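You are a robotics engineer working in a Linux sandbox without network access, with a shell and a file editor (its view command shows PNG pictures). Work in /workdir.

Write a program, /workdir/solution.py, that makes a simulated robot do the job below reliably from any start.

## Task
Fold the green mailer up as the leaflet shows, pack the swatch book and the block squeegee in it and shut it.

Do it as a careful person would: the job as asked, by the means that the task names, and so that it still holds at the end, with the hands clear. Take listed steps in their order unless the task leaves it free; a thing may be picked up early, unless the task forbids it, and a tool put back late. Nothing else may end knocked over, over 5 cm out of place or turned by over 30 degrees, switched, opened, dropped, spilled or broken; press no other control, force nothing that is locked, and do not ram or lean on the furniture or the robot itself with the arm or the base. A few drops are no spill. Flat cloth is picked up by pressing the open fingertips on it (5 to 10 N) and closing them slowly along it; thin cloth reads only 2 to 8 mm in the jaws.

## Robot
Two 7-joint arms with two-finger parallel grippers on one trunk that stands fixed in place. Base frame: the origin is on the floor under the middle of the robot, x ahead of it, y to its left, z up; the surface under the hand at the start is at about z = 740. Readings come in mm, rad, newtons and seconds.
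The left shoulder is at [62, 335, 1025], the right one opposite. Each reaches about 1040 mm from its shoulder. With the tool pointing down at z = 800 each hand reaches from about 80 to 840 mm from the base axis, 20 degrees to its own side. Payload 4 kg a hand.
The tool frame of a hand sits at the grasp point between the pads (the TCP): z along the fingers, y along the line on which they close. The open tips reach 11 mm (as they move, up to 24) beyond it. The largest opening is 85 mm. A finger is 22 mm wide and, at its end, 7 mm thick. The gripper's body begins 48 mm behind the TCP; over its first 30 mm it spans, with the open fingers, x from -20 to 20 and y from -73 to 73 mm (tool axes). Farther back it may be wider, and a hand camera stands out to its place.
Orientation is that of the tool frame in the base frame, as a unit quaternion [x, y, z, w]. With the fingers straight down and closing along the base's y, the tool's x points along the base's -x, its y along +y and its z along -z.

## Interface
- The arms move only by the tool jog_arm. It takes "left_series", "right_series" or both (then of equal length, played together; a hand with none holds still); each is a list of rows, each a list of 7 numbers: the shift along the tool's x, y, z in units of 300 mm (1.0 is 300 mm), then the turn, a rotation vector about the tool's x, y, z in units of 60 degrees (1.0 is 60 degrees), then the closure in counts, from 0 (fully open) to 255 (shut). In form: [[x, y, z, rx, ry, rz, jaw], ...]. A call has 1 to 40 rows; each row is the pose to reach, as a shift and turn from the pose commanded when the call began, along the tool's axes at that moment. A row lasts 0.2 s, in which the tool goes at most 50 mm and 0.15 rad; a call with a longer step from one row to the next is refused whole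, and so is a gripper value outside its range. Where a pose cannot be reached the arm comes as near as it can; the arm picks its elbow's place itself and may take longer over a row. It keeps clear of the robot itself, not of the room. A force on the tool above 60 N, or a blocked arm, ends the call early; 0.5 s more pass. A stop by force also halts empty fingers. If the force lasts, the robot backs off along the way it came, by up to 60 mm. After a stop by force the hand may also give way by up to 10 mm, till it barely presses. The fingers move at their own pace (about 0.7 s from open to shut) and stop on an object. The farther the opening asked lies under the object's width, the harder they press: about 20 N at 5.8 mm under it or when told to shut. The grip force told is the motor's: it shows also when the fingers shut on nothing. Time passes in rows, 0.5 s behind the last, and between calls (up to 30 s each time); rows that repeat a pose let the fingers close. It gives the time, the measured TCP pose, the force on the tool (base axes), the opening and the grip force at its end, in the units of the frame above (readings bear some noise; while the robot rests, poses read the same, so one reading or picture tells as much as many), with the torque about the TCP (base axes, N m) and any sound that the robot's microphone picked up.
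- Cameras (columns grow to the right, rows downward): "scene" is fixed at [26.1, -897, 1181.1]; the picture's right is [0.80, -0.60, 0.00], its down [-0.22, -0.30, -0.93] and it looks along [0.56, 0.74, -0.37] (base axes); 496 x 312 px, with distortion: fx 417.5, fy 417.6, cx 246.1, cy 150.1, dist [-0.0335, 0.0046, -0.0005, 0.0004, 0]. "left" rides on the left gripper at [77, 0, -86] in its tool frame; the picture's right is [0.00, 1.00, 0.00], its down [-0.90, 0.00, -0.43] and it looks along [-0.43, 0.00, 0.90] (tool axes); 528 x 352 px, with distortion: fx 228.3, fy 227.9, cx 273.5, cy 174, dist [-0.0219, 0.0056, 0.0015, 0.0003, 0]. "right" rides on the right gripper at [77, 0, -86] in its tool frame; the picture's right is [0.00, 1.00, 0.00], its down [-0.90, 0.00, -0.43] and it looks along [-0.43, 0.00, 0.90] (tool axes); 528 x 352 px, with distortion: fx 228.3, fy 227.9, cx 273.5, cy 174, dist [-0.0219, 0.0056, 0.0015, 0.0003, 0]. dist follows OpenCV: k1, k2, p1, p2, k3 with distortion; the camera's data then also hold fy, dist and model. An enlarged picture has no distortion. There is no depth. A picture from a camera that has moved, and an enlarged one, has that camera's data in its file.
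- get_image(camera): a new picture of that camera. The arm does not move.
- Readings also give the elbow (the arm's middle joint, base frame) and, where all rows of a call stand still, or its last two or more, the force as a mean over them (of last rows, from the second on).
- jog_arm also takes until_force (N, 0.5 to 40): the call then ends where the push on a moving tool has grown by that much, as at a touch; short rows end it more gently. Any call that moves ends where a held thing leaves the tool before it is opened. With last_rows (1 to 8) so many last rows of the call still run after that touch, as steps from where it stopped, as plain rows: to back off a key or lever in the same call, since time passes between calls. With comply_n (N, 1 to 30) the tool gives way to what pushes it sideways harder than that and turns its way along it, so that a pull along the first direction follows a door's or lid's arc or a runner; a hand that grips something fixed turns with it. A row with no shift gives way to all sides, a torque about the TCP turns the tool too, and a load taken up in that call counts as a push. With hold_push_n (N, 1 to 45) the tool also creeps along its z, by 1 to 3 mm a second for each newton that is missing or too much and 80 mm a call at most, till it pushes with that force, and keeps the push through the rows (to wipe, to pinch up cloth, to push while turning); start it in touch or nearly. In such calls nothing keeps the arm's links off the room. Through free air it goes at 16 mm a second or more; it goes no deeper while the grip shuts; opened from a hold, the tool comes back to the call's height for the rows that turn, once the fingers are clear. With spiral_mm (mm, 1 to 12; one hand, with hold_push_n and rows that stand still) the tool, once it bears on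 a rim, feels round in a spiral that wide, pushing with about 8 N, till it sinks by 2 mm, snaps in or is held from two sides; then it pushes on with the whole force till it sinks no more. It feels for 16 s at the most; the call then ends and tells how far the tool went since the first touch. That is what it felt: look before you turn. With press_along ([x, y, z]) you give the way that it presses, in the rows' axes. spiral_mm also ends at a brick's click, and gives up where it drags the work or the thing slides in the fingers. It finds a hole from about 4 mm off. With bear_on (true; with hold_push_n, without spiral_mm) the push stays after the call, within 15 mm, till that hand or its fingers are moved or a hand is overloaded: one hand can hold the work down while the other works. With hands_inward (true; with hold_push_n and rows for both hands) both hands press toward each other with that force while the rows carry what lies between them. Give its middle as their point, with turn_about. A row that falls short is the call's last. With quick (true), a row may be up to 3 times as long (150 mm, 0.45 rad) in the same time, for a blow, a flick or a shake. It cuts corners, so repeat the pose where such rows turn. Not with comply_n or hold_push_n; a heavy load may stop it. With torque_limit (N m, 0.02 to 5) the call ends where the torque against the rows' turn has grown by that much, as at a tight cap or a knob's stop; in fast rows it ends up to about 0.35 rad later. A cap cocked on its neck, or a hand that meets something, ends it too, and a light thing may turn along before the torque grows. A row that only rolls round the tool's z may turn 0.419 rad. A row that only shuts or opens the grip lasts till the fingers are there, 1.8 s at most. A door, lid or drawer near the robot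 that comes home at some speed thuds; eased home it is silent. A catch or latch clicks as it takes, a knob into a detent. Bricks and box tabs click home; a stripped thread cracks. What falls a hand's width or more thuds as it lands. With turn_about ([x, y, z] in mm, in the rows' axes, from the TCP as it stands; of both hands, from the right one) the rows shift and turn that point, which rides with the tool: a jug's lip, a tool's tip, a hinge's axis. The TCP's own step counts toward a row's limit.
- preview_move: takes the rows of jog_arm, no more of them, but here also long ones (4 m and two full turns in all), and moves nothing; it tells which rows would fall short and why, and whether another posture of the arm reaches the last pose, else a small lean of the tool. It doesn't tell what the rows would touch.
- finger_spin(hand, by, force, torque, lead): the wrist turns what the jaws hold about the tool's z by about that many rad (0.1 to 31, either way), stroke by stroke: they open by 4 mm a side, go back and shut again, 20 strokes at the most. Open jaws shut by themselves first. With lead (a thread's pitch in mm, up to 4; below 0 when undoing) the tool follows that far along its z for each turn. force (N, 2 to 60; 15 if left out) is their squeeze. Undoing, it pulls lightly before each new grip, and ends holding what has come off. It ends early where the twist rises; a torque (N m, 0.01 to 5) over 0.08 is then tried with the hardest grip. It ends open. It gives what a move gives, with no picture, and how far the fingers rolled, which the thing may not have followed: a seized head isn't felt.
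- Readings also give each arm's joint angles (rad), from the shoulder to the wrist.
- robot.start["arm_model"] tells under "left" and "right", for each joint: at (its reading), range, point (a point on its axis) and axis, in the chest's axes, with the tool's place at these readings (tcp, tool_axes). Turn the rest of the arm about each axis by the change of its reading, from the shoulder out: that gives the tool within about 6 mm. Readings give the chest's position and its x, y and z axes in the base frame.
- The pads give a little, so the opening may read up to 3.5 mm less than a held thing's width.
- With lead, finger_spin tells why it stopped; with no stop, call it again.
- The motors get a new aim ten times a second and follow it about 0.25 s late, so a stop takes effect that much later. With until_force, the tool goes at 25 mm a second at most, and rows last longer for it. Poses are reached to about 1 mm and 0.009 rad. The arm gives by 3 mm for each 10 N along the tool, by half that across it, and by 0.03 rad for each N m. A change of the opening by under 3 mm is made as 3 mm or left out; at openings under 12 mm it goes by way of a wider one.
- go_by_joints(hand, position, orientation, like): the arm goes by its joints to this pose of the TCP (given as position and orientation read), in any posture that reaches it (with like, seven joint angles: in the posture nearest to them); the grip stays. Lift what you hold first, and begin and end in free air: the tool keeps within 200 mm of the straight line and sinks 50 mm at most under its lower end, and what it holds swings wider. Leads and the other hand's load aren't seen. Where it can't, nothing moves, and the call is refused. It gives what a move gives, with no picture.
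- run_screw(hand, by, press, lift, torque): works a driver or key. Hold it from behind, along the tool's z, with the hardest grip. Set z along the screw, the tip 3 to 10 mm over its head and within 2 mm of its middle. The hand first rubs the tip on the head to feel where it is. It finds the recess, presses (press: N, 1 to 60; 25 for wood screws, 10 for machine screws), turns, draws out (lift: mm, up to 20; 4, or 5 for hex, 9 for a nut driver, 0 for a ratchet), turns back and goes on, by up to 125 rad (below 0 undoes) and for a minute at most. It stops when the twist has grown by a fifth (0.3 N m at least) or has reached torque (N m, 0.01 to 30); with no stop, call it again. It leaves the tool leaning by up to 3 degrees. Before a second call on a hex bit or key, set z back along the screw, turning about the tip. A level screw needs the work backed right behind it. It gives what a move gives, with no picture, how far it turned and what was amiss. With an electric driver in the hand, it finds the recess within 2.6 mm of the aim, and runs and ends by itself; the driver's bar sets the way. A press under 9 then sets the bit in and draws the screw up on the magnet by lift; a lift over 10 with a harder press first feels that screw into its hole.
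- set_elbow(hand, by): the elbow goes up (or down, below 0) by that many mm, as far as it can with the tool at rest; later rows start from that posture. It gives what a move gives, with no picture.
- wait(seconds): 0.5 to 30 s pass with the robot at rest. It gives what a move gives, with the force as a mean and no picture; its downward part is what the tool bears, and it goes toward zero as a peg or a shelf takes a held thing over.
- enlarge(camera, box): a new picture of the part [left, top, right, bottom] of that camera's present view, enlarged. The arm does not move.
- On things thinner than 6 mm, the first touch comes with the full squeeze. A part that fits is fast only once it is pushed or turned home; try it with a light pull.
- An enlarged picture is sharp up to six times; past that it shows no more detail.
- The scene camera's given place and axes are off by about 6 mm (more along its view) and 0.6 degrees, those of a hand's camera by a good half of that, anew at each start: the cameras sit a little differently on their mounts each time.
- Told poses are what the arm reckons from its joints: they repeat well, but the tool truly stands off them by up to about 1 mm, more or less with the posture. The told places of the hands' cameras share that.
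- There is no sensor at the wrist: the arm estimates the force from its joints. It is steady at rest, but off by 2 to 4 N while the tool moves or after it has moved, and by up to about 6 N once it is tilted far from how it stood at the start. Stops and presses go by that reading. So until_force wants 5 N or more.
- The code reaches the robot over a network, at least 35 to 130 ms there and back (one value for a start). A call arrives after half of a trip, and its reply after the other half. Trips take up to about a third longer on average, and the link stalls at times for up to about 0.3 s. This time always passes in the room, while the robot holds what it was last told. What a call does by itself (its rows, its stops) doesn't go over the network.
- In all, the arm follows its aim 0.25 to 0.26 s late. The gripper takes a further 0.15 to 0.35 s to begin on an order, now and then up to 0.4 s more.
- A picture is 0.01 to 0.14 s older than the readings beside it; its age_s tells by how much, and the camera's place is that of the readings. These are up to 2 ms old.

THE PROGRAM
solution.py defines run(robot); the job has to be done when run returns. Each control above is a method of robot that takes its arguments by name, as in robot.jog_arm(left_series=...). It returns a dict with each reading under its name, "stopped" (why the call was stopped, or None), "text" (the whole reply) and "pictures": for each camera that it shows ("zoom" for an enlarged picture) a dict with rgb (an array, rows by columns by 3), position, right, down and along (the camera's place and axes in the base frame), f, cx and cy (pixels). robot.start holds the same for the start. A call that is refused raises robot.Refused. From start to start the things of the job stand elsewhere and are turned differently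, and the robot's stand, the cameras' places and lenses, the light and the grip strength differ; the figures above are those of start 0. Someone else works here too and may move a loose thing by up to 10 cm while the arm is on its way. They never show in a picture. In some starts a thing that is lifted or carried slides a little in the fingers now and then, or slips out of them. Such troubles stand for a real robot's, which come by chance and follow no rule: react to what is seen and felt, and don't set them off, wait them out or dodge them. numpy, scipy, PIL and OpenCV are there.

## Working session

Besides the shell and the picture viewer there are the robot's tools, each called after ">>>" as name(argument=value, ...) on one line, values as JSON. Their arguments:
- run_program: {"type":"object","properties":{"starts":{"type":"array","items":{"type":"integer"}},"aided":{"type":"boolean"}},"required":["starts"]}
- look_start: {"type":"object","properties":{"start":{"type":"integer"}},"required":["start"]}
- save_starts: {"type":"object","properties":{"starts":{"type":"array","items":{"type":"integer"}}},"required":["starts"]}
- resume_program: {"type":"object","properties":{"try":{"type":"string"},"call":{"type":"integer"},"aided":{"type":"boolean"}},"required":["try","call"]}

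Start 0 reads:
clock: 0.0
left_position: [456.7, 53.5, 981.4]
left_orientation: [-0.001, 1.0, 0.0, 0.0]
left_wrist_force: [0.0, 0.0, 0.0]
left_wrist_torque: [0.0, 0.0, 0.0]
left_gripper_width: 85.1
left_grasp_force: 0.0
left_joint angles: [0.421, 0.487, -0.291, 1.454, 0.143, 1.222, 2.412]
left_elbow: [240.1, 256.1, 1398.0]
right_position: [491.2, -418.6, 1014.6]
right_orientation: [-0.001, 1.0, 0.0, 0.0]
right_wrist_force: [0.0, 0.0, 0.0]
right_wrist_torque: [0.0, 0.0, 0.0]
right_gripper_width: 85.1
right_grasp_force: 0.1
right_joint angles: [0.452, 0.454, 0.997, 1.567, -0.389, 1.333, -2.55]
right_elbow: [234.3, -255.2, 1401.0]
chest position: [-0.0, -0.2, 1024.9]
chest axes: [[1.0, 0.0004, 0.0], [-0.0004, 1.0, 0.0], [0.0, 0.0, 1.0]]
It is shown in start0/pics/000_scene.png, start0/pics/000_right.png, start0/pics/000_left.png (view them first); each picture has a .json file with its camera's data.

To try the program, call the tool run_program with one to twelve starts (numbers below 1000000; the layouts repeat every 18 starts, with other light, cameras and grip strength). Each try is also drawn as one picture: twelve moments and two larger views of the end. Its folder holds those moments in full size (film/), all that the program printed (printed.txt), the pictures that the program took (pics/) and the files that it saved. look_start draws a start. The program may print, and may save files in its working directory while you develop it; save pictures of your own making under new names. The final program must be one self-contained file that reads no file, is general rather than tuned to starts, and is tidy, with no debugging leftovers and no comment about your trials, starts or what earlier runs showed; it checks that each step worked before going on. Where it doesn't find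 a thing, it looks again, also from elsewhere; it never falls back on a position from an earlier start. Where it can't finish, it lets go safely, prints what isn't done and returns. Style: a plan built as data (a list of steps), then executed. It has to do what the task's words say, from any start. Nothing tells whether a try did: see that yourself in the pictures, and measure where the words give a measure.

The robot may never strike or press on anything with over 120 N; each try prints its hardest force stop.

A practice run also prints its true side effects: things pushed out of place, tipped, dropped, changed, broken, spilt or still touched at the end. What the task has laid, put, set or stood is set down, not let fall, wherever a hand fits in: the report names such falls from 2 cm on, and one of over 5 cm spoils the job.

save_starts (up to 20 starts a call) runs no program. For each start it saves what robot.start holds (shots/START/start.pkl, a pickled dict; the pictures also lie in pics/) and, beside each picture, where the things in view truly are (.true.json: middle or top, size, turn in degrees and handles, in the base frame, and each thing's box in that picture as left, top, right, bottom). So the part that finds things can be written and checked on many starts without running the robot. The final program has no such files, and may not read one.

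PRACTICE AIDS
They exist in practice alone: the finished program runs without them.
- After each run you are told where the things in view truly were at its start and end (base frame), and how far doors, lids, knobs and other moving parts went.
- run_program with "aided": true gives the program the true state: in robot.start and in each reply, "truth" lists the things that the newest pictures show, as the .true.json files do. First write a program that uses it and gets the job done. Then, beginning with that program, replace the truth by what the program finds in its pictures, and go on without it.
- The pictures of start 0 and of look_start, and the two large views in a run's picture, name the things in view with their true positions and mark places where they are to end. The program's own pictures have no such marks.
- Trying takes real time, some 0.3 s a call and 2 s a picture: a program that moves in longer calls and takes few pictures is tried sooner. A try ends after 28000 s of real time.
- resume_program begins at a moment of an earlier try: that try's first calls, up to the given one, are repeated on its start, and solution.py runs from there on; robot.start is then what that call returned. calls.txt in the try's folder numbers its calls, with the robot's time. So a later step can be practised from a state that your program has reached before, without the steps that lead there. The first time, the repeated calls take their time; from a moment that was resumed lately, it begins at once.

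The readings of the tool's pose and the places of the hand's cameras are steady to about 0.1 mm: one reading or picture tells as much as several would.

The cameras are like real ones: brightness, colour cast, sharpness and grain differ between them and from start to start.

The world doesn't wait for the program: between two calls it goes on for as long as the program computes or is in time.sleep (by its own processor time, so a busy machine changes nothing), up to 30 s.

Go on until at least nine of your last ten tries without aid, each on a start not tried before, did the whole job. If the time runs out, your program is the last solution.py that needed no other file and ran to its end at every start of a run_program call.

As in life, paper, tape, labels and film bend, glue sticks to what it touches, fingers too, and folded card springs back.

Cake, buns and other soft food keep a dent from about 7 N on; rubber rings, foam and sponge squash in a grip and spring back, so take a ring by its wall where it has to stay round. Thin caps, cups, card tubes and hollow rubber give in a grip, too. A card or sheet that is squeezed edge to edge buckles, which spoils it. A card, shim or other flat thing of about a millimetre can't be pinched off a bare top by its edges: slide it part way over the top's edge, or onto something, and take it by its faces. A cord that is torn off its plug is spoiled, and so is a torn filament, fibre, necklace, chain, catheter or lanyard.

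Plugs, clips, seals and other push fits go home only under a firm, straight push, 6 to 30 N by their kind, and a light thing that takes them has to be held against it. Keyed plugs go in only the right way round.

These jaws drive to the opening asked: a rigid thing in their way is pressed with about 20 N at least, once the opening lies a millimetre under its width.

```bash
cd /workdir; ls -laR . | head -60; cat start0/pics/*.json; nproc; free -g; python3 -V
```

```text
.:
total 16
drwxr-xr-x  4 agent agent 4096 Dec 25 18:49 .
drwxr-xr-x 22 root  root  4096 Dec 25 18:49 ..
drwxr-xr-x  2 agent agent 4096 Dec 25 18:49 pics
drwxr-xr-x  3 agent agent 4096 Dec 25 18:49 start0

./pics:
total 8
drwxr-xr-x 2 agent agent 4096 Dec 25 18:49 .
drwxr-xr-x 4 agent agent 4096 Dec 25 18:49 ..

./start0:
total 12
drwxr-xr-x 3 agent agent 4096 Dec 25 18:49 .
drwxr-xr-x 4 agent agent 4096 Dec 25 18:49 ..
drwxr-xr-x 2 agent agent 4096 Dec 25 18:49 pics

./start0/pics:
total 796
drwxr-xr-x 2 agent agent   4096 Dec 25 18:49 .
drwxr-xr-x 3 agent agent   4096 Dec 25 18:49 ..
-rw-r--r-- 1 agent agent    270 Jan  1  1970 000_left.json
-rw-r--r-- 1 agent agent 244507 Jan  1  1970 000_left.png
-rw-r--r-- 1 agent agent    269 Jan  1  1970 000_right.json
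-rw-r--r-- 1 agent agent 276384 Jan  1  1970 000_right.png
-rw-r--r-- 1 agent agent    274 Jan  1  1970 000_scene.json
-rw-r--r-- 1 agent agent 267734 Jan  1  1970 000_scene.png
{"position": [380.2, 53.4, 1067.4], "right": [0.0003, 1.0, 0.0002], "down": [0.9029, -0.0003, 0.4298], "along": [0.4298, 0.0001, -0.9029], "f": 228.3, "cx": 273.5, "cy": 174.0, "fy": 227.9, "dist": [-0.0219, 0.0056, 0.0015, 0.0003, 0], "model": "radial", "age_s": 0.034}{"position": [413.4, -418.9, 1101.1], "right": [0.0002, 1.0, 0.001], "down": [0.9033, -0.0006, 0.429], "along": [0.429, 0.0008, -0.9033], "f": 228.3, "cx": 273.5, "cy": 174.0, "fy": 227.9, "dist": [-0.0219, 0.0056, 0.0015, 0.0003, 0], "model": "radial", "age_s": 0.033}{"position": [26.1, -897.0, 1181.1], "right": [0.7999, -0.6001, 0.0], "down": [-0.2249, -0.2998, -0.9271], "along": [0.5564, 0.7416, -0.3747], "f": 417.5, "cx": 246.1, "cy": 150.1, "fy": 417.6, "dist": [-0.0335, 0.0046, -0.0005, 0.0004, 0], "model": "radial", "age_s": 0.08}2
               total        used        free      shared  buff/cache   available
Mem:               3           0           3           0           0           3
Swap:              0           0           0
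Python 3.13.15
```

View /workdir/start0/pics/000_scene.png

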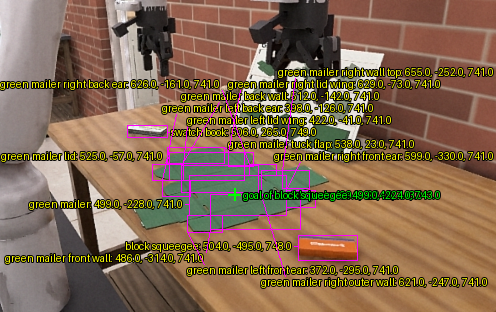

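View /workdir/start0/pics/000_right.png

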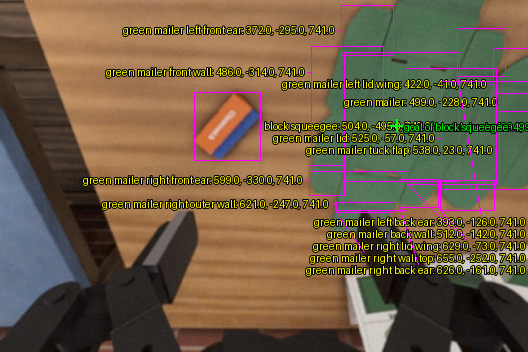

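View /workdir/start0/pics/000_left.png

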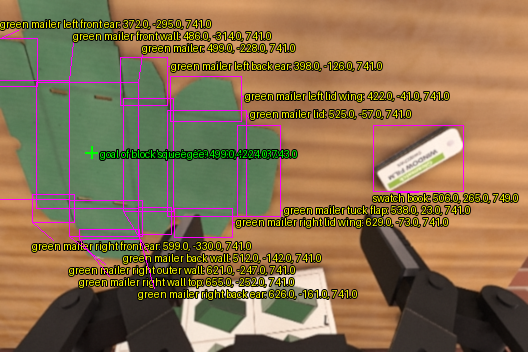

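>>> save_starts(starts=[0,1,2,3,4,5,6,7,8,9,10,11,12,13,14,15,16,17])

```text
shots/0: start.pkl, pics/000_scene.true.json, pics/000_right.true.json, pics/000_left.true.json
shots/1: start.pkl, pics/000_scene.true.json, pics/000_right.true.json, pics/000_left.true.json
shots/2: start.pkl, pics/000_scene.true.json, pics/000_right.true.json, pics/000_left.true.json
shots/3: start.pkl, pics/000_scene.true.json, pics/000_right.true.json, pics/000_left.true.json
shots/4: start.pkl, pics/000_scene.true.json, pics/000_right.true.json, pics/000_left.true.json
shots/5: start.pkl, pics/000_scene.true.json, pics/000_right.true.json, pics/000_left.true.json
shots/6: start.pkl, pics/000_scene.true.json, pics/000_right.true.json, pics/000_left.true.json
shots/7: start.pkl, pics/000_scene.true.json, pics/000_right.true.json, pics/000_left.true.json
shots/8: start.pkl, pics/000_scene.true.json, pics/000_right.true.json, pics/000_left.true.json
shots/9: start.pkl, pics/000_scene.true.json, pics/000_right.true.json, pics/000_left.true.json
shots/10: start.pkl, pics/000_scene.true.json, pics/000_right.true.json, pics/000_left.true.json
shots/11: start.pkl, pics/000_scene.true.json, pics/000_right.true.json, pics/000_left.true.json
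shots/12: start.pkl, pics/000_scene.true.json, pics/000_right.true.json, pics/000_left.true.json
shots/13: start.pkl, pics/000_scene.true.json, pics/000_right.true.json, pics/000_left.true.json
shots/14: start.pkl, pics/000_scene.true.json, pics/000_right.true.json, pics/000_left.true.json
shots/15: start.pkl, pics/000_scene.true.json, pics/000_right.true.json, pics/000_left.true.json
shots/16: start.pkl, pics/000_scene.true.json, pics/000_right.true.json, pics/000_left.true.json
shots/17: start.pkl, pics/000_scene.true.json, pics/000_right.true.json, pics/000_left.true.json
```

```bash
cd /workdir; ls shots/0 shots/0/pics; cat shots/0/pics/000_scene.true.json; echo; python3 -c "
import pickle
d=pickle.load(open('shots/0/start.pkl','rb'))
for k,v in d.items():
    if k=='pictures':
        for c,p in v.items(): print(c,{a:(b if a!='rgb' else b.shape) for a,b in p.items()})
    else: print(k,':',v)
"; pip list 2>/dev/null
```

```text
shots/0:
pics
start.pkl

shots/0/pics:
000_left.json
000_left.png
000_left.true.json
000_right.json
000_right.png
000_right.true.json
000_scene.json
000_scene.png
000_scene.true.json
{"time_s": 0.0, "things": [{"name": "green mailer", "centre": [499.0, -228.0, 741.0], "size": [186.0, 113.0, 3.0], "yaw": -9.0, "tilt": 0, "foot_top_z": [740.0, 743.0], "box": [189, 175, 286, 215]}, {"name": "swatch book", "centre": [506.0, 265.0, 749.0], "size": [120.0, 42.0, 17.0], "yaw": -53.0, "tilt": 0, "foot_top_z": [740.0, 757.0], "box": [127, 125, 167, 137]}, {"name": "green mailer inside", "top": [499.0, -224.0, 743.0], "size": [142.0, 86.0], "yaw": -9.0}, {"name": "block squeegee", "centre": [504.0, -495.0, 748.0], "size": [100.0, 50.0, 17.0], "yaw": -44.0, "tilt": 0, "foot_top_z": [740.0, 757.0], "box": [298, 235, 357, 260]}, {"name": "green mailer tuck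 flap", "centre": [538.0, 23.0, 741.0], "handles": [[541.0, 42.0, 741.0]], "moves": "turns", "axis": [0.99, -0.15, 0.0], "pivot": [534.0, -3.0, 741.0], "now": -0.0, "shut_open": [90.0, 0.0], "box": [167, 147, 224, 163]}, {"name": "green mailer left lid wing", "centre": [422.0, -41.0, 741.0], "handles": [[403.0, -26.0, 741.0]], "moves": "turns", "axis": [0.15, 0.99, 0.0], "pivot": [444.0, -46.0, 741.0], "now": 0.0, "shut_open": [90.0, 0.0], "box": [152, 164, 183, 180]}, {"name": "green mailer lid", "centre": [525.0, -57.0, 741.0], "moves": "turns", "axis": [0.99, -0.15, 0.0], "pivot": [517.0, -112.0, 741.0], "now": -0.0, "shut_open": [90.0, 0.0], "box": [169, 152, 244, 180]}, {"name": "green mailer front wall", "centre": [486.0, -314.0, 741.0], "moves": "turns", "axis": [-0.99, 0.15, 0.0], "pivot": [490.0, -284.0, 741.0], "now": 0.0, "shut_open": [90.0, 0.0], "box": [210, 194, 300, 229]}, {"name": "green mailer left back ear", "centre": [398.0, -126.0, 741.0], "handles": [[379.0, -126.0, 741.0]], "moves": "turns", "axis": [0.15, 0.99, 0.0], "pivot": [423.0, -127.0, 741.0], "now": 0.0, "shut_open": [90.0, 0.0], "box": [162, 180, 190, 196]}, {"name": "green mailer right front ear", "centre": [599.0, -330.0, 741.0], "handles": [[619.0, -329.0, 741.0]], "moves": "turns", "axis": [-0.15, -0.99, 0.0], "pivot": [574.0, -328.0, 741.0], "now": -0.0, "shut_open": [90.0, 0.0], "box": [286, 190, 315, 207]}, {"name": "green mailer back wall", "centre": [512.0, -142.0, 741.0], "moves": "turns", "axis": [0.99, -0.15, 0.0], "pivot": [507.0, -172.0, 741.0], "now": -0.0, "shut_open": [90.0, 0.0], "box": [181, 165, 258, 192]}, {"name": "green mailer right lid wing", "centre": [629.0, -73.0, 741.0], "handles": [[652.0, -65.0, 741.0]], "moves": "turns", "axis": [-0.15, -0.99, 0.0], "pivot": [606.0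, -72.0, 741.0], "now": 0.0, "shut_open": [90.0, 0.0], "box": [228, 152, 253, 166]}, {"name": "green mailer left front ear", "centre": [372.0, -295.0, 741.0], "handles": [[354.0, -288.0, 741.0]], "moves": "turns", "axis": [0.15, 0.99, 0.0], "pivot": [397.0, -301.0, 741.0], "now": -0.0, "shut_open": [90.0, 0.0], "box": [187, 215, 222, 232]}, {"name": "green mailer right outer wall", "centre": [621.0, -247.0, 741.0], "moves": "turns", "axis": [-0.15, -0.99, 0.0], "pivot": [591.0, -242.0, 741.0], "now": -0.0, "shut_open": [90.0, 0.0], "box": [261, 170, 309, 195]}, {"name": "green mailer right wall top", "centre": [655.0, -252.0, 741.0], "moves": "turns", "axis": [-0.15, -0.99, 0.0], "pivot": [651.0, -251.0, 741.0], "now": 0.0, "shut_open": [90.0, 0.0], "box": [282, 170, 309, 188]}, {"name": "green mailer right back ear", "centre": [626.0, -161.0, 741.0], "handles": [[644.0, -168.0, 741.0]], "moves": "turns", "axis": [-0.15, -0.99, 0.0], "pivot": [601.0, -155.0, 741.0], "now": 0.0, "shut_open": [90.0, 0.0], "box": [249, 164, 276, 175]}]}
stopped : None
text : clock: 0.0
left_position: [456.7, 53.5, 981.4]
left_orientation: [-0.001, 1.0, 0.0, 0.0]
left_wrist_force: [0.0, 0.0, 0.0]
left_wrist_torque: [0.0, 0.0, 0.0]
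left_gripper_width: 85.1
left_grasp_force: 0.0
left_joint angles: [0.421, 0.487, -0.291, 1.454, 0.143, 1.222, 2.412]
left_elbow: [240.1, 256.1, 1398.0]
right_position: [491.2, -418.6, 1014.6]
right_orientation: [-0.001, 1.0, 0.0, 0.0]
right_wrist_force: [0.0, 0.0, 0.0]
right_wrist_torque: [0.0, 0.0, 0.0]
right_gripper_width: 85.1
right_grasp_force: 0.1
right_joint angles: [0.452, 0.454, 0.997, 1.567, -0.389, 1.333, -2.55]
right_elbow: [234.3, -255.2, 1401.0]
chest position: [-0.0, -0.2, 1024.9]
chest axes: [[1.0, 0.0004, 0.0], [-0.0004, 1.0, 0.0], [0.0, 0.0, 1.0]]
clock : 0.0
left_position : [456.7, 53.5, 981.4]
left_orientation : [-0.001, 1.0, 0.0, 0.0]
left_wrist_force : [0.0, 0.0, 0.0]
left_wrist_torque : [0.0, 0.0, 0.0]
left_gripper_width : 85.1
left_grasp_force : 0.0
left_joint angles : [0.421, 0.487, -0.291, 1.454, 0.143, 1.222, 2.412]
left_elbow : [240.1, 256.1, 1398.0]
right_position : [491.2, -418.6, 1014.6]
right_orientation : [-0.001, 1.0, 0.0, 0.0]
right_wrist_force : [0.0, 0.0, 0.0]
right_wrist_torque : [0.0, 0.0, 0.0]
right_gripper_width : 85.1
right_grasp_force : 0.1
right_joint angles : [0.452, 0.454, 0.997, 1.567, -0.389, 1.333, -2.55]
right_elbow : [234.3, -255.2, 1401.0]
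chest position : [-0.0, -0.2, 1024.9]
chest axes : [[1.0, 0.0004, 0.0], [-0.0004, 1.0, 0.0], [0.0, 0.0, 1.0]]
scene {'position': array([  26.1, -897. , 1181.1]), 'right': array([ 0.7999, -0.6001,  0.    ]), 'down': array([-0.2249, -0.2998, -0.9271]), 'along': array([ 0.5564,  0.7416, -0.3747]), 'f': 417.5, 'cx': 246.1, 'cy': 150.1, 'fy': 417.6, 'dist': array([-0.0335,  0.0046, -0.0005,  0.0004,  0.    ]), 'model': 'radial', 'age_s': 0.08, 'rgb': (312, 496, 3)}
right {'position': array([ 413.4, -418.9, 1101.1]), 'right': array([2.e-04, 1.e+00, 1.e-03]), 'down': array([ 9.033e-01, -6.000e-04,  4.290e-01]), 'along': array([ 4.290e-01,  8.000e-04, -9.033e-01]), 'f': 228.3, 'cx': 273.5, 'cy': 174.0, 'fy': 227.9, 'dist': array([-0.0219,  0.0056,  0.0015,  0.0003,  0.    ]), 'model': 'radial', 'age_s': 0.033, 'rgb': (352, 528, 3)}
left {'position': array([ 380.2,   53.4, 1067.4]), 'right': array([3.e-04, 1.e+00, 2.e-04]), 'down': array([ 9.029e-01, -3.000e-04,  4.298e-01]), 'along': array([ 4.298e-01,  1.000e-04, -9.029e-01]), 'f': 228.3, 'cx': 273.5, 'cy': 174.0, 'fy': 227.9, 'dist': array([-0.0219,  0.0056,  0.0015,  0.0003,  0.    ]), 'model': 'radial', 'age_s': 0.034, 'rgb': (352, 528, 3)}
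arm_model : {'left': {'at': [0.42028, 0.48695, -0.29182, 1.45386, 0.14399, 1.22103, 2.4117], 'range': [[-3.05433, 3.05433], [-2.19911, 2.19911], [-3.05433, 3.05433], [0.03491, 2.53073], [-3.05433, 3.05433], [-2.04204, 2.04204], [-3.05433, 3.05433]], 'point': [[60.0, 330.0, -128.4], [62.2, 334.9, 0.0], [154.7, 300.6, 185.9], [240.6, 255.5, 372.7], [382.7, 120.1, 302.3], [456.8, 53.6, 266.0], [456.8, 53.4, 98.6]], 'axis': [[0.0, 0.0, -1.0], [0.4079, 0.913, 0.0], [0.4272, -0.1909, 0.8838], [0.6229, 0.7706, -0.1347], [0.7007, -0.6261, -0.342], [0.6664, 0.7456, 0.0002], [0.0007, -0.0003, -1.0]], 'slides': [False, False, False, False, False, False, False], 'tcp': [456.9, 53.4, -43.5], 'tool_axes': [[-1.0, -0.0006, -0.0007], [-0.0006, 1.0, -0.0003], [0.0007, -0.0003, -1.0]]}, 'right': {'at': [0.45239, 0.45413, 0.99606, 1.56748, -0.38886, 1.33361, -2.55062], 'range': [[-3.05433, 3.05433], [-2.19911, 2.19911], [-3.05433, 3.05433], [0.03491, 2.53073], [-3.05433, 3.05433], [-2.04204, 2.04204], [-3.05433, 3.05433]], 'point': [[60.0, -330.0, -128.4], [62.4, -334.8, 0.0], [148.2, -300.2, 189.1], [234.0, -254.7, 375.8], [405.1, -362.1, 324.3], [490.8, -419.3, 299.4], [490.8, -419.1, 131.9]], 'axis': [[0.0, 0.0, 1.0], [-0.4371, 0.8994, 0.0], [-0.3946, -0.1918, -0.8986], [0.4407, 0.8186, -0.3682], [-0.8076, 0.5407, 0.2355], [0.5564, 0.8309, 0.0002], [0.0003, -0.0004, 1.0]], 'slides': [False, False, False, False, False, False, False], 'tcp': [490.8, -419.0, -10.1], 'tool_axes': [[-1.0, -0.0009, 0.0003], [-0.0009, 1.0, 0.0004], [-0.0003, 0.0004, -1.0]]}}
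```

```bash
cd /workdir; cat > summ.py <<'E'
import json,glob,pickle,numpy as np
for s in range(18):
    T={}
    for c in ['scene','left','right']:
        for t in json.load(open(f'shots/{s}/pics/000_{c}.true.json'))['things']: T[t['name']]=t
    d=pickle.load(open(f'shots/{s}/start.pkl','rb'))
    print(s,d['left_position'],d['right_position'],d['chest position'], d['pictures']['scene']['position'])
    for n,t in T.items():
        if 'size' in t: print('   ',n,t.get('centre',t.get('top')),t['size'],t['yaw'])
    print('   ',[n.replace('green mailer ','') for n in T if 'size' not in T[n]].__len__())
E
python3 summ.py
python3 -c "
import pickle,numpy as np
from PIL import Image
for c in ['scene','left','right']:
    ims=[pickle.load(open(f'shots/{s}/start.pkl','rb'))['pictures'][c]['rgb'] for s in range(18)]
    Image.fromarray(np.vstack([np.hstack(ims[i*3:i*3+3]) for i in range(3)])).save(f'/tmp/m_{c}_a.png')
    Image.fromarray(np.vstack([np.hstack(ims[i*3:i*3+3]) for i in range(3,6)])).save(f'/tmp/m_{c}_b.png')
"
```

```text
0 [456.7, 53.5, 981.4] [491.2, -418.6, 1014.6] [-0.0, -0.2, 1024.9] [  26.1 -897.  1181.1]
    green mailer [499.0, -228.0, 741.0] [186.0, 113.0, 3.0] -9.0
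    swatch book [506.0, 265.0, 749.0] [120.0, 42.0, 17.0] -53.0
    green mailer inside [499.0, -224.0, 743.0] [142.0, 86.0] -9.0
    block squeegee [504.0, -495.0, 748.0] [100.0, 50.0, 17.0] -44.0
    12
1 [516.3, 170.4, 1044.4] [452.5, -301.7, 1059.5] [-0.1, 0.0, 1024.7] [ -49.9 -773.2 1160.1]
    green mailer [494.0, -57.0, 741.0] [186.0, 113.0, 3.0] -25.0
    swatch book [359.0, 186.0, 749.0] [120.0, 42.0, 17.0] 172.0
    green mailer inside [495.0, -53.0, 743.0] [142.0, 86.0] -25.0
    block squeegee [518.0, -344.0, 748.0] [100.0, 50.0, 17.0] -1.0
    12
2 [508.2, 270.9, 1048.8] [521.2, -155.1, 998.8] [0.1, 0.0, 1024.8] [ 388.9 -731.4 1207.8]
    green mailer [525.0, 70.0, 741.0] [186.0, 113.0, 3.0] 108.0
    swatch book [420.0, 403.0, 749.0] [120.0, 42.0, 17.0] -158.0
    green mailer inside [521.0, 69.0, 743.0] [142.0, 86.0] 108.0
    block squeegee [628.0, -201.0, 748.0] [100.0, 50.0, 17.0] -67.0
    12
3 [517.7, 267.2, 1013.2] [436.7, -143.1, 1061.0] [0.1, 0.1, 1025.0] [ 149.  -804.5 1275.2]
    green mailer [580.0, 0.0, 741.0] [186.0, 113.0, 3.0] -8.0
    swatch book [469.0, 356.0, 749.0] [120.0, 42.0, 17.0] -170.0
    green mailer inside [581.0, 4.0, 743.0] [142.0, 86.0] -8.0
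    block squeegee [488.0, -357.0, 748.0] [100.0, 50.0, 17.0] 107.0
    12
4 [462.0, 286.5, 1019.9] [438.8, -135.9, 1048.0] [-0.1, 0.0, 1024.8] [ 409.1  862.7 1195.2]
    green mailer [478.0, 57.0, 741.0] [186.0, 113.0, 3.0] 167.0
    swatch book [557.0, 363.0, 749.0] [120.0, 42.0, 17.0] -108.0
    green mailer inside [477.0, 53.0, 743.0] [142.0, 86.0] 167.0
    block squeegee [390.0, -337.0, 748.0] [100.0, 50.0, 17.0] -116.0
    12
5 [446.7, 108.9, 1081.0] [513.2, -365.1, 973.1] [-0.0, 0.1, 1024.6] [ 124.4  616.5 1064.1]
    green mailer [506.0, -91.0, 741.0] [186.0, 113.0, 3.0] -66.0
    swatch book [721.0, 180.0, 749.0] [120.0, 42.0, 17.0] 177.0
    green mailer inside [509.0, -90.0, 743.0] [142.0, 86.0] -66.0
    block squeegee [667.0, -314.0, 748.0] [100.0, 50.0, 17.0] -143.0
    12
6 [494.3, 225.7, 979.7] [504.6, -201.9, 983.3] [-0.1, 0.1, 1024.7] [ -13.1  729.  1180.2]
    green mailer [508.0, 48.0, 741.0] [186.0, 113.0, 3.0] 42.0
    swatch book [628.0, 413.0, 749.0] [120.0, 42.0, 17.0] -67.0
    green mailer inside [505.0, 51.0, 743.0] [142.0, 86.0] 42.0
    block squeegee [657.0, -326.0, 748.0] [100.0, 50.0, 17.0] 156.0
    12
7 [511.5, 362.1, 993.9] [448.8, -100.6, 1065.9] [-0.0, 0.2, 1024.7] [ 393.9 -801.9 1237.5]
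    green mailer [500.0, 95.0, 741.0] [186.0, 113.0, 3.0] -171.0
    swatch book [436.0, 377.0, 749.0] [120.0, 42.0, 17.0] 168.0
    green mailer inside [500.0, 92.0, 743.0] [142.0, 86.0] -171.0
    block squeegee [565.0, -274.0, 748.0] [100.0, 50.0, 17.0] -142.0
    12
8 [500.0, 213.1, 1004.6] [485.8, -244.8, 1016.2] [0.1, 0.1, 1024.8] [  39.3 -716.3 1116.6]
    green mailer [342.0, -21.0, 741.0] [186.0, 113.0, 3.0] -90.0
    swatch book [384.0, 346.0, 749.0] [120.0, 42.0, 17.0] 43.0
    green mailer inside [346.0, -21.0, 743.0] [142.0, 86.0] -90.0
    block squeegee [552.0, -261.0, 748.0] [100.0, 50.0, 17.0] 166.0
    12
9 [518.0, 165.5, 993.1] [459.0, -290.9, 1066.7] [0.1, -0.0, 1024.9] [ 110.5 -704.  1182.1]
    green mailer [527.0, -115.0, 741.0] [186.0, 113.0, 3.0] -109.0
    swatch book [651.0, 229.0, 749.0] [120.0, 42.0, 17.0] -71.0
    green mailer inside [531.0, -116.0, 743.0] [142.0, 86.0] -109.0
    block squeegee [637.0, -317.0, 748.0] [100.0, 50.0, 17.0] -63.0
    12
10 [551.7, 285.6, 974.7] [481.9, -251.8, 1047.2] [0.0, -0.1, 1024.7] [  254.5 -1105.1  1338. ]
    green mailer [399.0, 21.0, 741.0] [186.0, 113.0, 3.0] -124.0
    swatch book [410.0, 265.0, 749.0] [120.0, 42.0, 17.0] -144.0
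    green mailer inside [402.0, 19.0, 743.0] [142.0, 86.0] -124.0
    block squeegee [482.0, -297.0, 748.0] [100.0, 50.0, 17.0] 146.0
    12
11 [499.0, 215.9, 1009.9] [509.4, -188.6, 1051.6] [-0.1, 0.1, 1024.7] [  -9.9  810.3 1093.3]
    green mailer [447.0, 11.0, 741.0] [186.0, 113.0, 3.0] -95.0
    swatch book [493.0, 353.0, 749.0] [120.0, 42.0, 17.0] 81.0
    green mailer inside [451.0, 11.0, 743.0] [142.0, 86.0] -95.0
    block squeegee [669.0, -388.0, 748.0] [100.0, 50.0, 17.0] 161.0
    12
12 [440.9, 317.0, 1072.4] [454.0, -72.5, 1038.6] [0.0, -0.1, 1025.0] [ 351.3 -730.  1114.8]
    green mailer [382.0, 126.0, 741.0] [186.0, 113.0, 3.0] -105.0
    swatch book [371.0, 424.0, 749.0] [120.0, 42.0, 17.0] -172.0
    green mailer inside [386.0, 125.0, 743.0] [142.0, 86.0] -105.0
    block squeegee [481.0, -176.0, 748.0] [100.0, 50.0, 17.0] 90.0
    12
13 [533.1, 106.3, 975.2] [490.4, -234.2, 1035.0] [-0.0, 0.1, 1024.7] [ 336.   708.7 1100.9]
    green mailer [537.0, -61.0, 741.0] [186.0, 113.0, 3.0] 163.0
    swatch book [691.0, 203.0, 749.0] [120.0, 42.0, 17.0] -74.0
    green mailer inside [536.0, -64.0, 743.0] [142.0, 86.0] 163.0
    block squeegee [591.0, -355.0, 748.0] [100.0, 50.0, 17.0] -117.0
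    12
14 [375.0, 27.7, 1046.0] [527.9, -443.4, 981.9] [-0.1, -0.1, 1024.7] [ 117.5 -923.2 1048.8]
    green mailer [501.0, -185.0, 741.0] [186.0, 113.0, 3.0] 142.0
    swatch book [506.0, 160.0, 749.0] [120.0, 42.0, 17.0] 7.0
    green mailer inside [498.0, -188.0, 743.0] [142.0, 86.0] 142.0
    block squeegee [545.0, -457.0, 748.0] [100.0, 50.0, 17.0] -60.0
    12
15 [495.2, 224.1, 1051.3] [438.4, -137.1, 1075.6] [-0.0, 0.0, 1024.9] [ 170.2  813.5 1263.9]
    green mailer [512.0, -19.0, 741.0] [186.0, 113.0, 3.0] -151.0
    swatch book [459.0, 327.0, 749.0] [120.0, 42.0, 17.0] 0.0
    green mailer inside [514.0, -22.0, 743.0] [142.0, 86.0] -151.0
    block squeegee [380.0, -216.0, 748.0] [100.0, 50.0, 17.0] 27.0
    12
16 [533.9, 100.1, 974.0] [466.0, -278.8, 1012.1] [-0.1, 0.1, 1024.8] [ 130.9  731.9 1092.3]
    green mailer [507.0, -89.0, 741.0] [186.0, 113.0, 3.0] -130.0
    swatch book [479.0, 248.0, 749.0] [120.0, 42.0, 17.0] -156.0
    green mailer inside [510.0, -92.0, 743.0] [142.0, 86.0] -130.0
    block squeegee [491.0, -388.0, 748.0] [100.0, 50.0, 17.0] -11.0
    12
17 [421.6, 182.6, 1064.0] [502.2, -207.5, 1034.6] [0.1, 0.1, 1024.8] [  96.7 -736.7 1224.6]
    green mailer [489.0, -51.0, 741.0] [186.0, 113.0, 3.0] 4.0
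    swatch book [388.0, 311.0, 749.0] [120.0, 42.0, 17.0] -108.0
    green mailer inside [488.0, -47.0, 743.0] [142.0, 86.0] 4.0
    block squeegee [587.0, -277.0, 748.0] [100.0, 50.0, 17.0] -56.0
    12
```

View /tmp/m_scene_a.png

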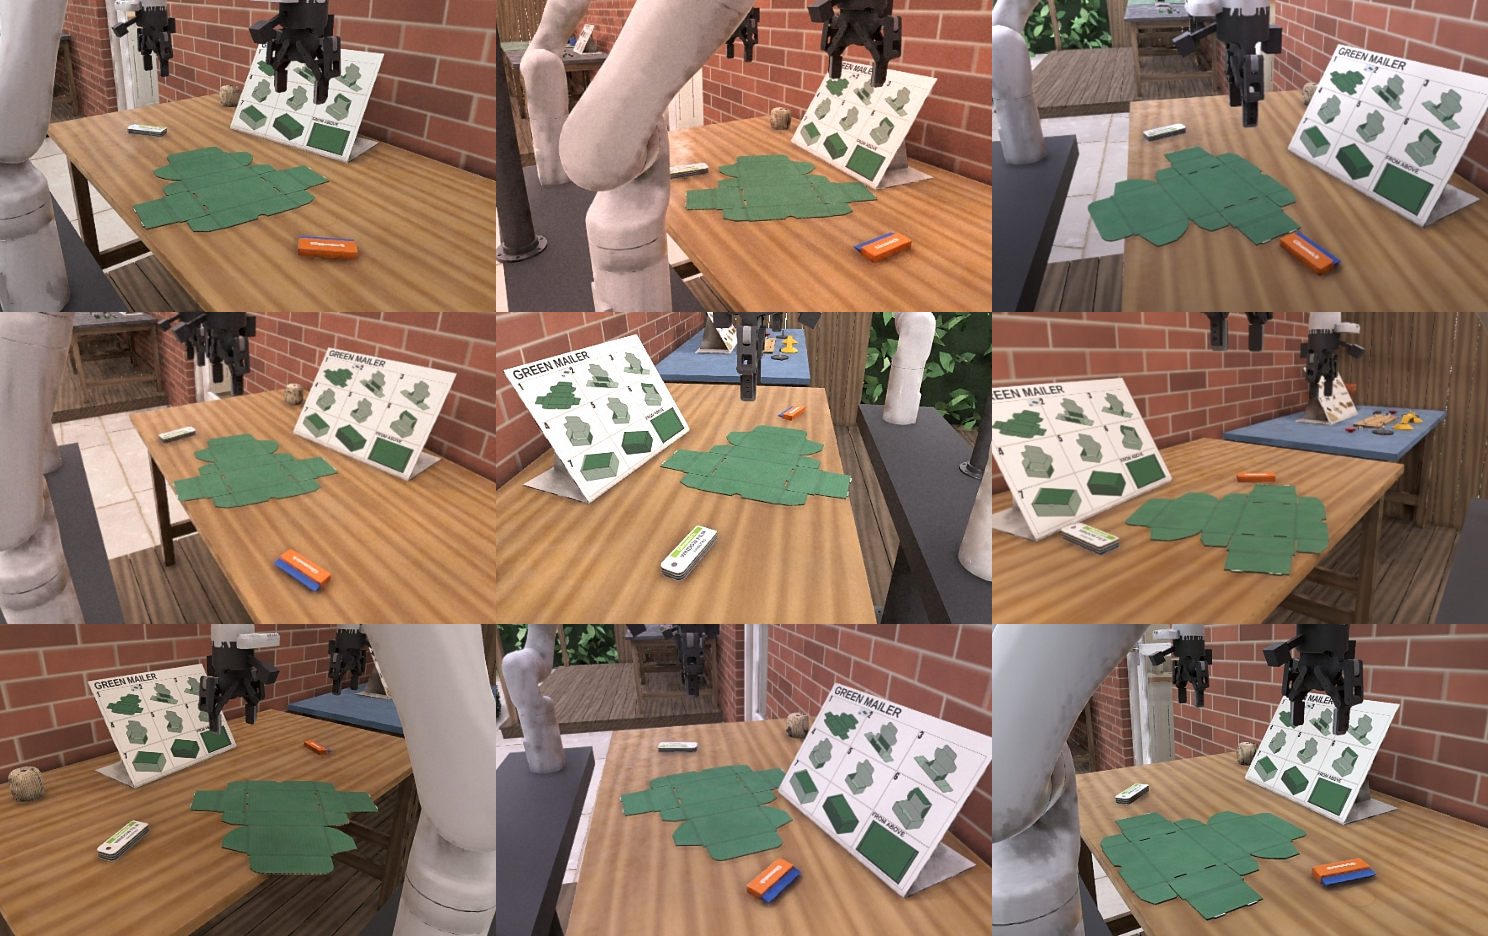

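```bash
cd /workdir; cat > solution.py <<'E'
import numpy as np
from PIL import Image
def run(robot):
    print(robot.start.keys())
    print(robot.start.get('truth'))
    i=0
    for box in ([310,35,490,215],[335,45,425,125],[395,55,485,135],[310,85,400,165],[370,100,470,200],[300,120,390,200],[90,130,320,260]):
        r=robot.enlarge(camera='scene',box=box)
        print(r['text'], r['pictures'].keys(), r['pictures']['zoom']['rgb'].shape)
E
```

```text
(no output)
```

>>> run_program(starts=[2], aided=true)

```text
start 2: the program ran to its end; ended at 1 s after 7 calls; force stops 0; side effects: none; picture: runs/002_start2/film.png
truly, at the start (base frame, mm): green mailer middle [525.0, 70.0, 741.0], turned 108.0 degrees; swatch book middle [420.0, 403.0, 749.0], turned -158.0 degrees; green mailer inside top [521.0, 69.0, 743.0], turned 108.0 degrees; block squeegee middle [628.0, -201.0, 748.0], turned -67.0 degrees; green mailer left inner wall middle [585.0, -111.0, 741.0], turned to 0.0 degrees (shut 90.0, open 0.0); green mailer left wall top middle [575.0, -80.0, 741.0], turned to 0.0 degrees (shut 90.0, open 0.0); green mailer left back ear middle [480.0, -66.0, 741.0], turned to 0.0 degrees (shut 90.0, open 0.0); green mailer left outer wall middle [564.0, -48.0, 741.0], turned to -0.0 degrees (shut 90.0, open 0.0); green mailer left lid wing middle [394.0, -84.0, 741.0], turned to 0.0 degrees (shut 90.0, open 0.0); green mailer right inner wall middle [465.0, 251.0, 741.0], turned to 0.0 degrees (shut 90.0, open 0.0); green mailer right wall top middle [475.0, 220.0, 741.0], turned to 0.0 degrees (shut 90.0, open 0.0); green mailer left front ear middle [642.0, -12.0, 741.0], turned to -0.0 degrees (shut 90.0, open 0.0); green mailer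 right outer wall middle [486.0, 188.0, 741.0], turned to -0.0 degrees (shut 90.0, open 0.0); green mailer right front ear middle [570.0, 206.0, 741.0], turned to -0.0 degrees (shut 90.0, open 0.0); green mailer back wall middle [442.0, 42.0, 741.0], turned to -0.0 degrees (shut 90.0, open 0.0); green mailer right back ear middle [407.0, 152.0, 741.0], turned to 0.0 degrees (shut 90.0, open 0.0)
truly, at the end (base frame, mm): green mailer middle [525.0, 70.0, 741.0], turned 108.0 degrees; swatch book middle [420.0, 403.0, 749.0], turned -158.0 degrees; green mailer inside top [521.0, 69.0, 743.0], turned 108.0 degrees; block squeegee middle [628.0, -201.0, 748.0], turned -67.0 degrees; green mailer left inner wall middle [585.0, -111.0, 741.0], turned to 0.0 degrees (shut 90.0, open 0.0); green mailer left wall top middle [575.0, -80.0, 741.0], turned to 0.0 degrees (shut 90.0, open 0.0); green mailer left back ear middle [480.0, -66.0, 741.0], turned to 0.0 degrees (shut 90.0, open 0.0); green mailer left outer wall middle [564.0, -48.0, 741.0], turned to -0.0 degrees (shut 90.0, open 0.0); green mailer left lid wing middle [394.0, -84.0, 741.0], turned to 0.0 degrees (shut 90.0, open 0.0); green mailer right inner wall middle [465.0, 251.0, 741.0], turned to 0.0 degrees (shut 90.0, open 0.0); green mailer right wall top middle [475.0, 220.0, 741.0], turned to 0.0 degrees (shut 90.0, open 0.0); green mailer left front ear middle [642.0, -12.0, 741.0], turned to -0.0 degrees (shut 90.0, open 0.0); green mailer right outer wall middle [486.0, 188.0, 741.0], turned to -0.0 degrees (shut 90.0, open 0.0); green mailer right front ear middle [570.0, 206.0, 741.0], turned to -0.0 degrees (shut 90.0, open 0.0); green mailer back wall middle [442.0, 42.0, 741.0], turned to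 -0.0 degrees (shut 90.0, open 0.0); green mailer right back ear middle [407.0, 152.0, 741.0], turned to 0.0 degrees (shut 90.0, open 0.0)
truly, parts that move: green mailer left inner wall turns from 90 (shut) to 0 (open) degrees: 0 at the start, 0 to 0 on the way, 0 at the end; green mailer left wall top turns from 90 (shut) to 0 (open) degrees: 0 at the start, 0 to 0 on the way, 0 at the end; green mailer left back ear turns from 90 (shut) to 0 (open) degrees: 0 at the start, 0 to 0 on the way, 0 at the end; green mailer left outer wall turns from 90 (shut) to 0 (open) degrees: -0 at the start, -0 to -0 on the way, -0 at the end; green mailer left lid wing turns from 90 (shut) to 0 (open) degrees: 0 at the start, 0 to 0 on the way, 0 at the end; green mailer right inner wall turns from 90 (shut) to 0 (open) degrees: 0 at the start, 0 to 0 on the way, 0 at the end; green mailer right wall top turns from 90 (shut) to 0 (open) degrees: 0 at the start, 0 to 0 on the way, 0 at the end; green mailer left front ear turns from 90 (shut) to 0 (open) degrees: -0 at the start, -0 to -0 on the way, -0 at the end
, 741.0], 'now': 0.0, 'shut_open': [90.0, 0.0]}, {'name': 'green mailer left outer wall', 'centre': [564.0, -48.0, 741.0], 'moves': 'turns', 'axis': [-0.95, -0.32, 0.0], 'pivot': [554.0, -19.0, 741.0], 'now': -0.0, 'shut_open': [90.0, 0.0]}, {'name': 'green mailer left lid wing', 'centre': [394.0, -84.0, 741.0], 'handles': [[389.0, -108.0, 741.0]], 'moves': 'turns', 'axis': [-0.95, -0.32, 0.0], 'pivot': [389.0, -62.0, 741.0], 'now': 0.0, 'shut_open': [90.0, 0.0]}, {'name': 'green mailer right inner wall', 'centre': [465.0, 251.0, 741.0], 'handles': [[458.0, 272.0, 741.0]], 'moves': 'turns', 'axis': [0.95, 0.32, 0.0], 'pivot': [474.0, 223.0, 741.0], 'now': 0.0, 'shut_open':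 [90.0, 0.0]}, {'name': 'green mailer right wall top', 'centre': [475.0, 220.0, 741.0], 'moves': 'turns', 'axis': [0.95, 0.32, 0.0], 'pivot': [476.0, 216.0, 741.0], 'now': 0.0, 'shut_open': [90.0, 0.0]}, {'name': 'green mailer left front ear', 'centre': [642.0, -12.0, 741.0], 'handles': [[645.0, -32.0, 741.0]], 'moves': 'turns', 'axis': [-0.95, -0.32, 0.0], 'pivot': [636.0, 12.0, 741.0], 'now': -0.0, 'shut_open': [90.0, 0.0]}, {'name': 'green mailer right outer wall', 'centre': [486.0, 188.0, 741.0], 'moves': 'turns', 'axis': [0.95, 0.32, 0.0], 'pivot': [495.0, 158.0, 741.0], 'now': -0.0, 'shut_open': [90.0, 0.0]}, {'name': 'green mailer right front ear', 'centre': [570.0, 206.0, 741.0], 'handles': [[560.0, 223.0, 741.0]], 'moves': 'turns', 'axis': [0.95, 0.32, 0.0], 'pivot': [580.0, 183.0, 741.0], 'now': -0.0, 'shut_open': [90.0, 0.0]}, {'name': 'green mailer back wall', 'centre': [442.0, 42.0, 741.0], 'moves': 'turns', 'axis': [-0.32, 0.95, 0.0], 'pivot': [471.0, 52.0, 741.0], 'now': -0.0, 'shut_open': [90.0, 0.0]}, {'name': 'green mailer right back ear', 'centre': [407.0, 152.0, 741.0], 'handles': [[405.0, 172.0, 741.0]], 'moves': 'turns', 'axis': [0.95, 0.32, 0.0], 'pivot': [413.0, 128.0, 741.0], 'now': 0.0, 'shut_open': [90.0, 0.0]}]
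1.71 times; it has an f, cx and cy of its own dict_keys(['zoom']) (312, 496, 3)
3.86 times; it has an f, cx and cy of its own dict_keys(['zoom']) (312, 496, 3)
3.85 times; it has an f, cx and cy of its own dict_keys(['zoom']) (312, 496, 3)
3.88 times; it has an f, cx and cy of its own dict_keys(['zoom']) (312, 496, 3)
3.09 times; it has an f, cx and cy of its own dict_keys(['zoom']) (312, 496, 3)
3.88 times; it has an f, cx and cy of its own dict_keys(['zoom']) (312, 496, 3)
2.14 times; it has an f, cx and cy of its own dict_keys(['zoom']) (312, 496, 3)
```

```bash
cd /workdir; ls -R runs/002_start2; cat runs/002_start2/calls.txt; python3 -c "
import glob,numpy as np
from PIL import Image
f=sorted(glob.glob('runs/002_start2/pics/*zoom*.png'));print(f)
ims=[np.array(Image.open(x).convert('RGB')) for x in f]
ims.append(ims[0]*0)
Image.fromarray(np.vstack([np.hstack(ims[i*2:i*2+2]) for i in range(4)])).save('/tmp/a.png')
"
```

```text
runs/002_start2:
calls.txt
film
film.png
pics
printed.txt
solution.py

runs/002_start2/film:
00_0s.png
01_0s.png
02_0s.png
03_0s.png
04_0s.png
05_0s.png
06_1s.png
07_1s.png
08_1s.png
09_1s.png
10_1s.png
11_1s.png

runs/002_start2/pics:
000_left.json
000_left.png
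000_right.json
000_right.png
000_scene.json
000_scene.png
001_zoom.json
001_zoom.png
002_zoom.json
002_zoom.png
003_zoom.json
003_zoom.png
004_zoom.json
004_zoom.png
005_zoom.json
005_zoom.png
006_zoom.json
006_zoom.png
007_zoom.json
007_zoom.png
1 0.1 s enlarge
2 0.2 s enlarge
3 0.3 s enlarge
4 0.4 s enlarge
5 0.5 s enlarge
6 0.6 s enlarge
7 0.7 s enlarge
['runs/002_start2/pics/001_zoom.png', 'runs/002_start2/pics/002_zoom.png', 'runs/002_start2/pics/003_zoom.png', 'runs/002_start2/pics/004_zoom.png', 'runs/002_start2/pics/005_zoom.png', 'runs/002_start2/pics/006_zoom.png', 'runs/002_start2/pics/007_zoom.png']
```

View /tmp/a.png

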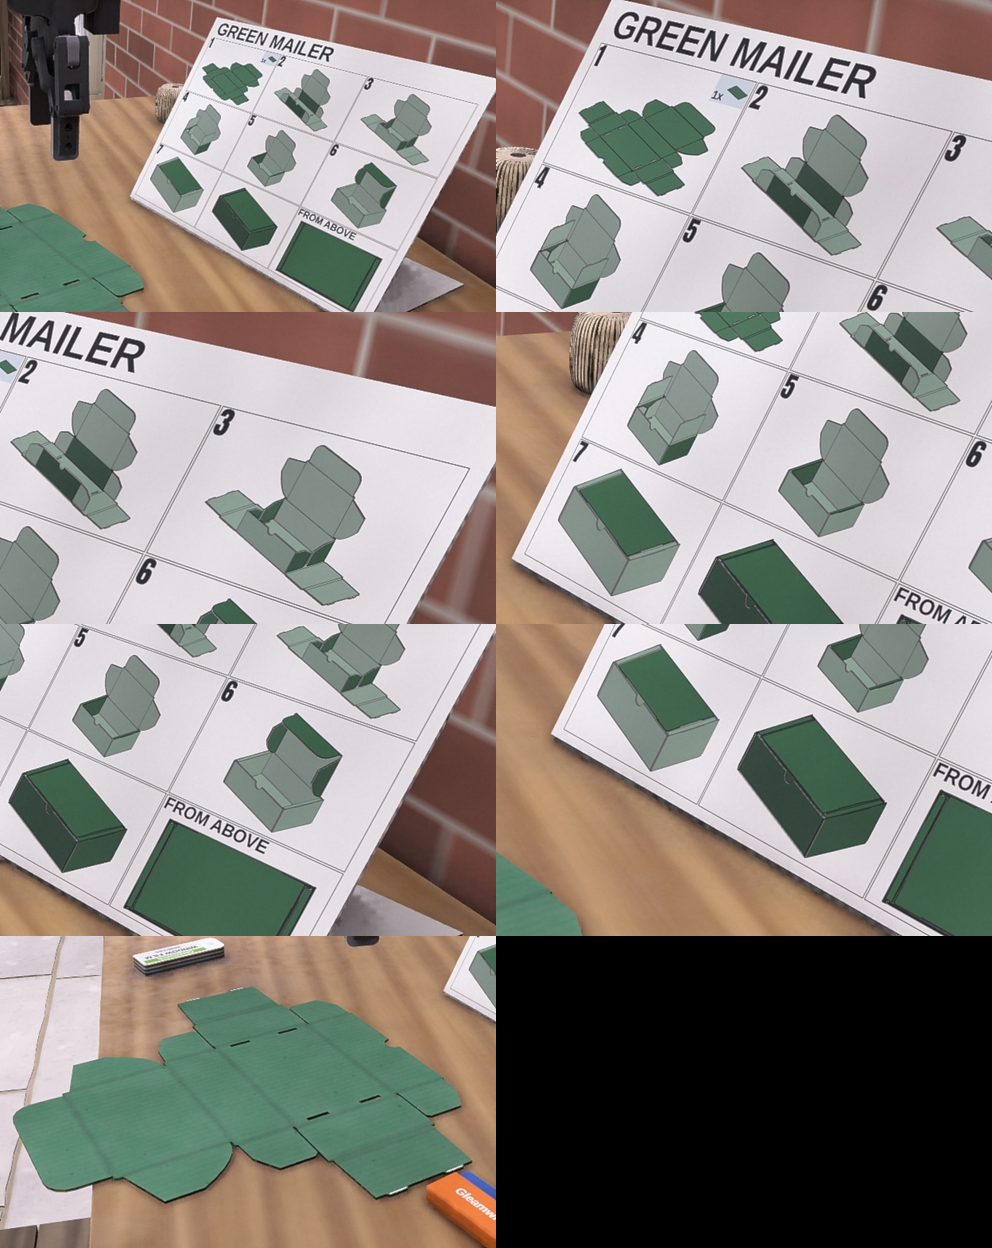

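```bash
cd /workdir; cat > geo.py <<'E'
import json,numpy as np,collections,pickle,cv2
A=collections.defaultdict(list)
for s in range(18):
    T={}
    for c in ['scene','left','right']:
        for t in json.load(open(f'shots/{s}/pics/000_{c}.true.json'))['things']: T[t['name']]=t
    # yaw from far points
    c=np.array(T['green mailer']['centre'][:2]); a=np.radians(T['green mailer']['yaw'])
    for n in ['green mailer tuck flap','green mailer lid']:
        if n in T:
            d=np.array(T[n]['centre'][:2])-c; a=np.arctan2(d[1],d[0])-np.pi/2; break
    R=np.array([[np.cos(a),np.sin(a)],[-np.sin(a),np.cos(a)]])
    for n,t in T.items():
        if 'pivot' in t:
            A[n].append(np.r_[R@(np.array(t['pivot'][:2])-c),R@(np.array(t['centre'][:2])-c),R@np.array(t['axis'][:2]),R@(np.array(t.get('handles',[t['centre']])[0][:2])-c)])
np.set_printoptions(precision=1,suppress=True,linewidth=200)
for n in sorted(A): print(n.ljust(32),len(A[n]),np.mean(A[n],0))
# top-down mosaics
def ortho(p,x0,x1,y0,y1,res,z=741):
    X,Y=np.meshgrid(np.arange(x1,x0,-res),np.arange(y1,y0,-res),indexing='ij')
    P=np.stack([X,Y,X*0+z],-1)-p['position']
    zc=P@p['along'];x=P@p['right']/zc;y=P@p['down']/zc
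    k1,k2,p1,p2,k3=p['dist'];r2=x*x+y*y;f=1+k1*r2+k2*r2*r2
    u=(x*f+2*p1*x*y+p2*(r2+2*x*x))*p['f']+p['cx'];v=(y*f+p1*(r2+2*y*y)+2*p2*x*y)*p['fy']+p['cy']
    u[zc<0]=-1
    return cv2.remap(p['rgb'],u.astype('f'),v.astype('f'),cv2.INTER_LINEAR)
ims=[]
for s in range(18):
    d=pickle.load(open(f'shots/{s}/start.pkl','rb'))
    im=ortho(d['pictures']['scene'],100,1100,-800,800,3.2)
    for x in range(200,1100,100): cv2.line(im,(0,int((1100-x)/3.2)),(12,int((1100-x)/3.2)),(255,255,0)); cv2.putText(im,str(x),(14,int((1100-x)/3.2)+4),0,.35,(255,255,0))
    cv2.line(im,(250,0),(250,400),(255,255,0));cv2.putText(im,str(s),(460,300),0,.7,(255,255,0))
    ims.append(im)
cv2.imwrite('/tmp/a.png',np.vstack([np.hstack(ims[i*3:i*3+3]) for i in range(6)])[...,::-1])
E
python3 geo.py
```

```text
green mailer back wall           15 [ 0.  56.6 -0.  87.2  1.  -0.  -0.  87.2]
green mailer front wall          11 [  0.  -56.4  -0.  -86.6  -1.    0.   -0.  -86.6]
green mailer left back ear       15 [ -89.9   87.9 -114.9   85.8   -0.     1.  -134.3   81.8]
green mailer left front ear      15 [ -89.8  -87.6 -114.8  -85.7   -0.     1.  -134.4  -81.8]
green mailer left inner wall     12 [-161.1   -0.2 -191.    -0.1   -0.     1.  -213.2   -0.2]
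green mailer left lid wing       13 [ -82.   170.7 -104.5  173.1   -0.     1.  -126.   184.5]
green mailer left outer wall     15 [ -93.3   -0.  -123.9   -0.    -0.     1.  -123.9   -0. ]
green mailer left wall top       14 [-154.2   -0.1 -157.9   -0.2   -0.     1.  -157.9   -0.2]
green mailer lid                 13 [ -0.  117.7  -0.1 172.6   1.   -0.   -0.1 172.6]
green mailer right back ear      15 [ 90.   87.8 115.   85.7   0.   -1.  134.3  81.8]
green mailer right front ear     11 [ 90.  -87.6 114.9 -85.4   0.   -1.  134.4 -81.5]
green mailer right inner wall    12 [161.2   0.1 191.2   0.1   0.   -1.  213.7   0.1]
green mailer right lid wing      15 [ 82.1 170.7 104.5 173.2  -0.   -1.  126.1 184.5]
green mailer right outer wall    15 [ 93.3   0.1 124.   -0.1   0.   -1.  124.   -0.1]
green mailer right wall top      15 [154.3   0.2 157.9   0.2   0.   -1.  157.9   0.2]
green mailer tuck flap           10 [ -0.1 227.2   0.  254.3   1.   -0.   -0.2 273.4]
```

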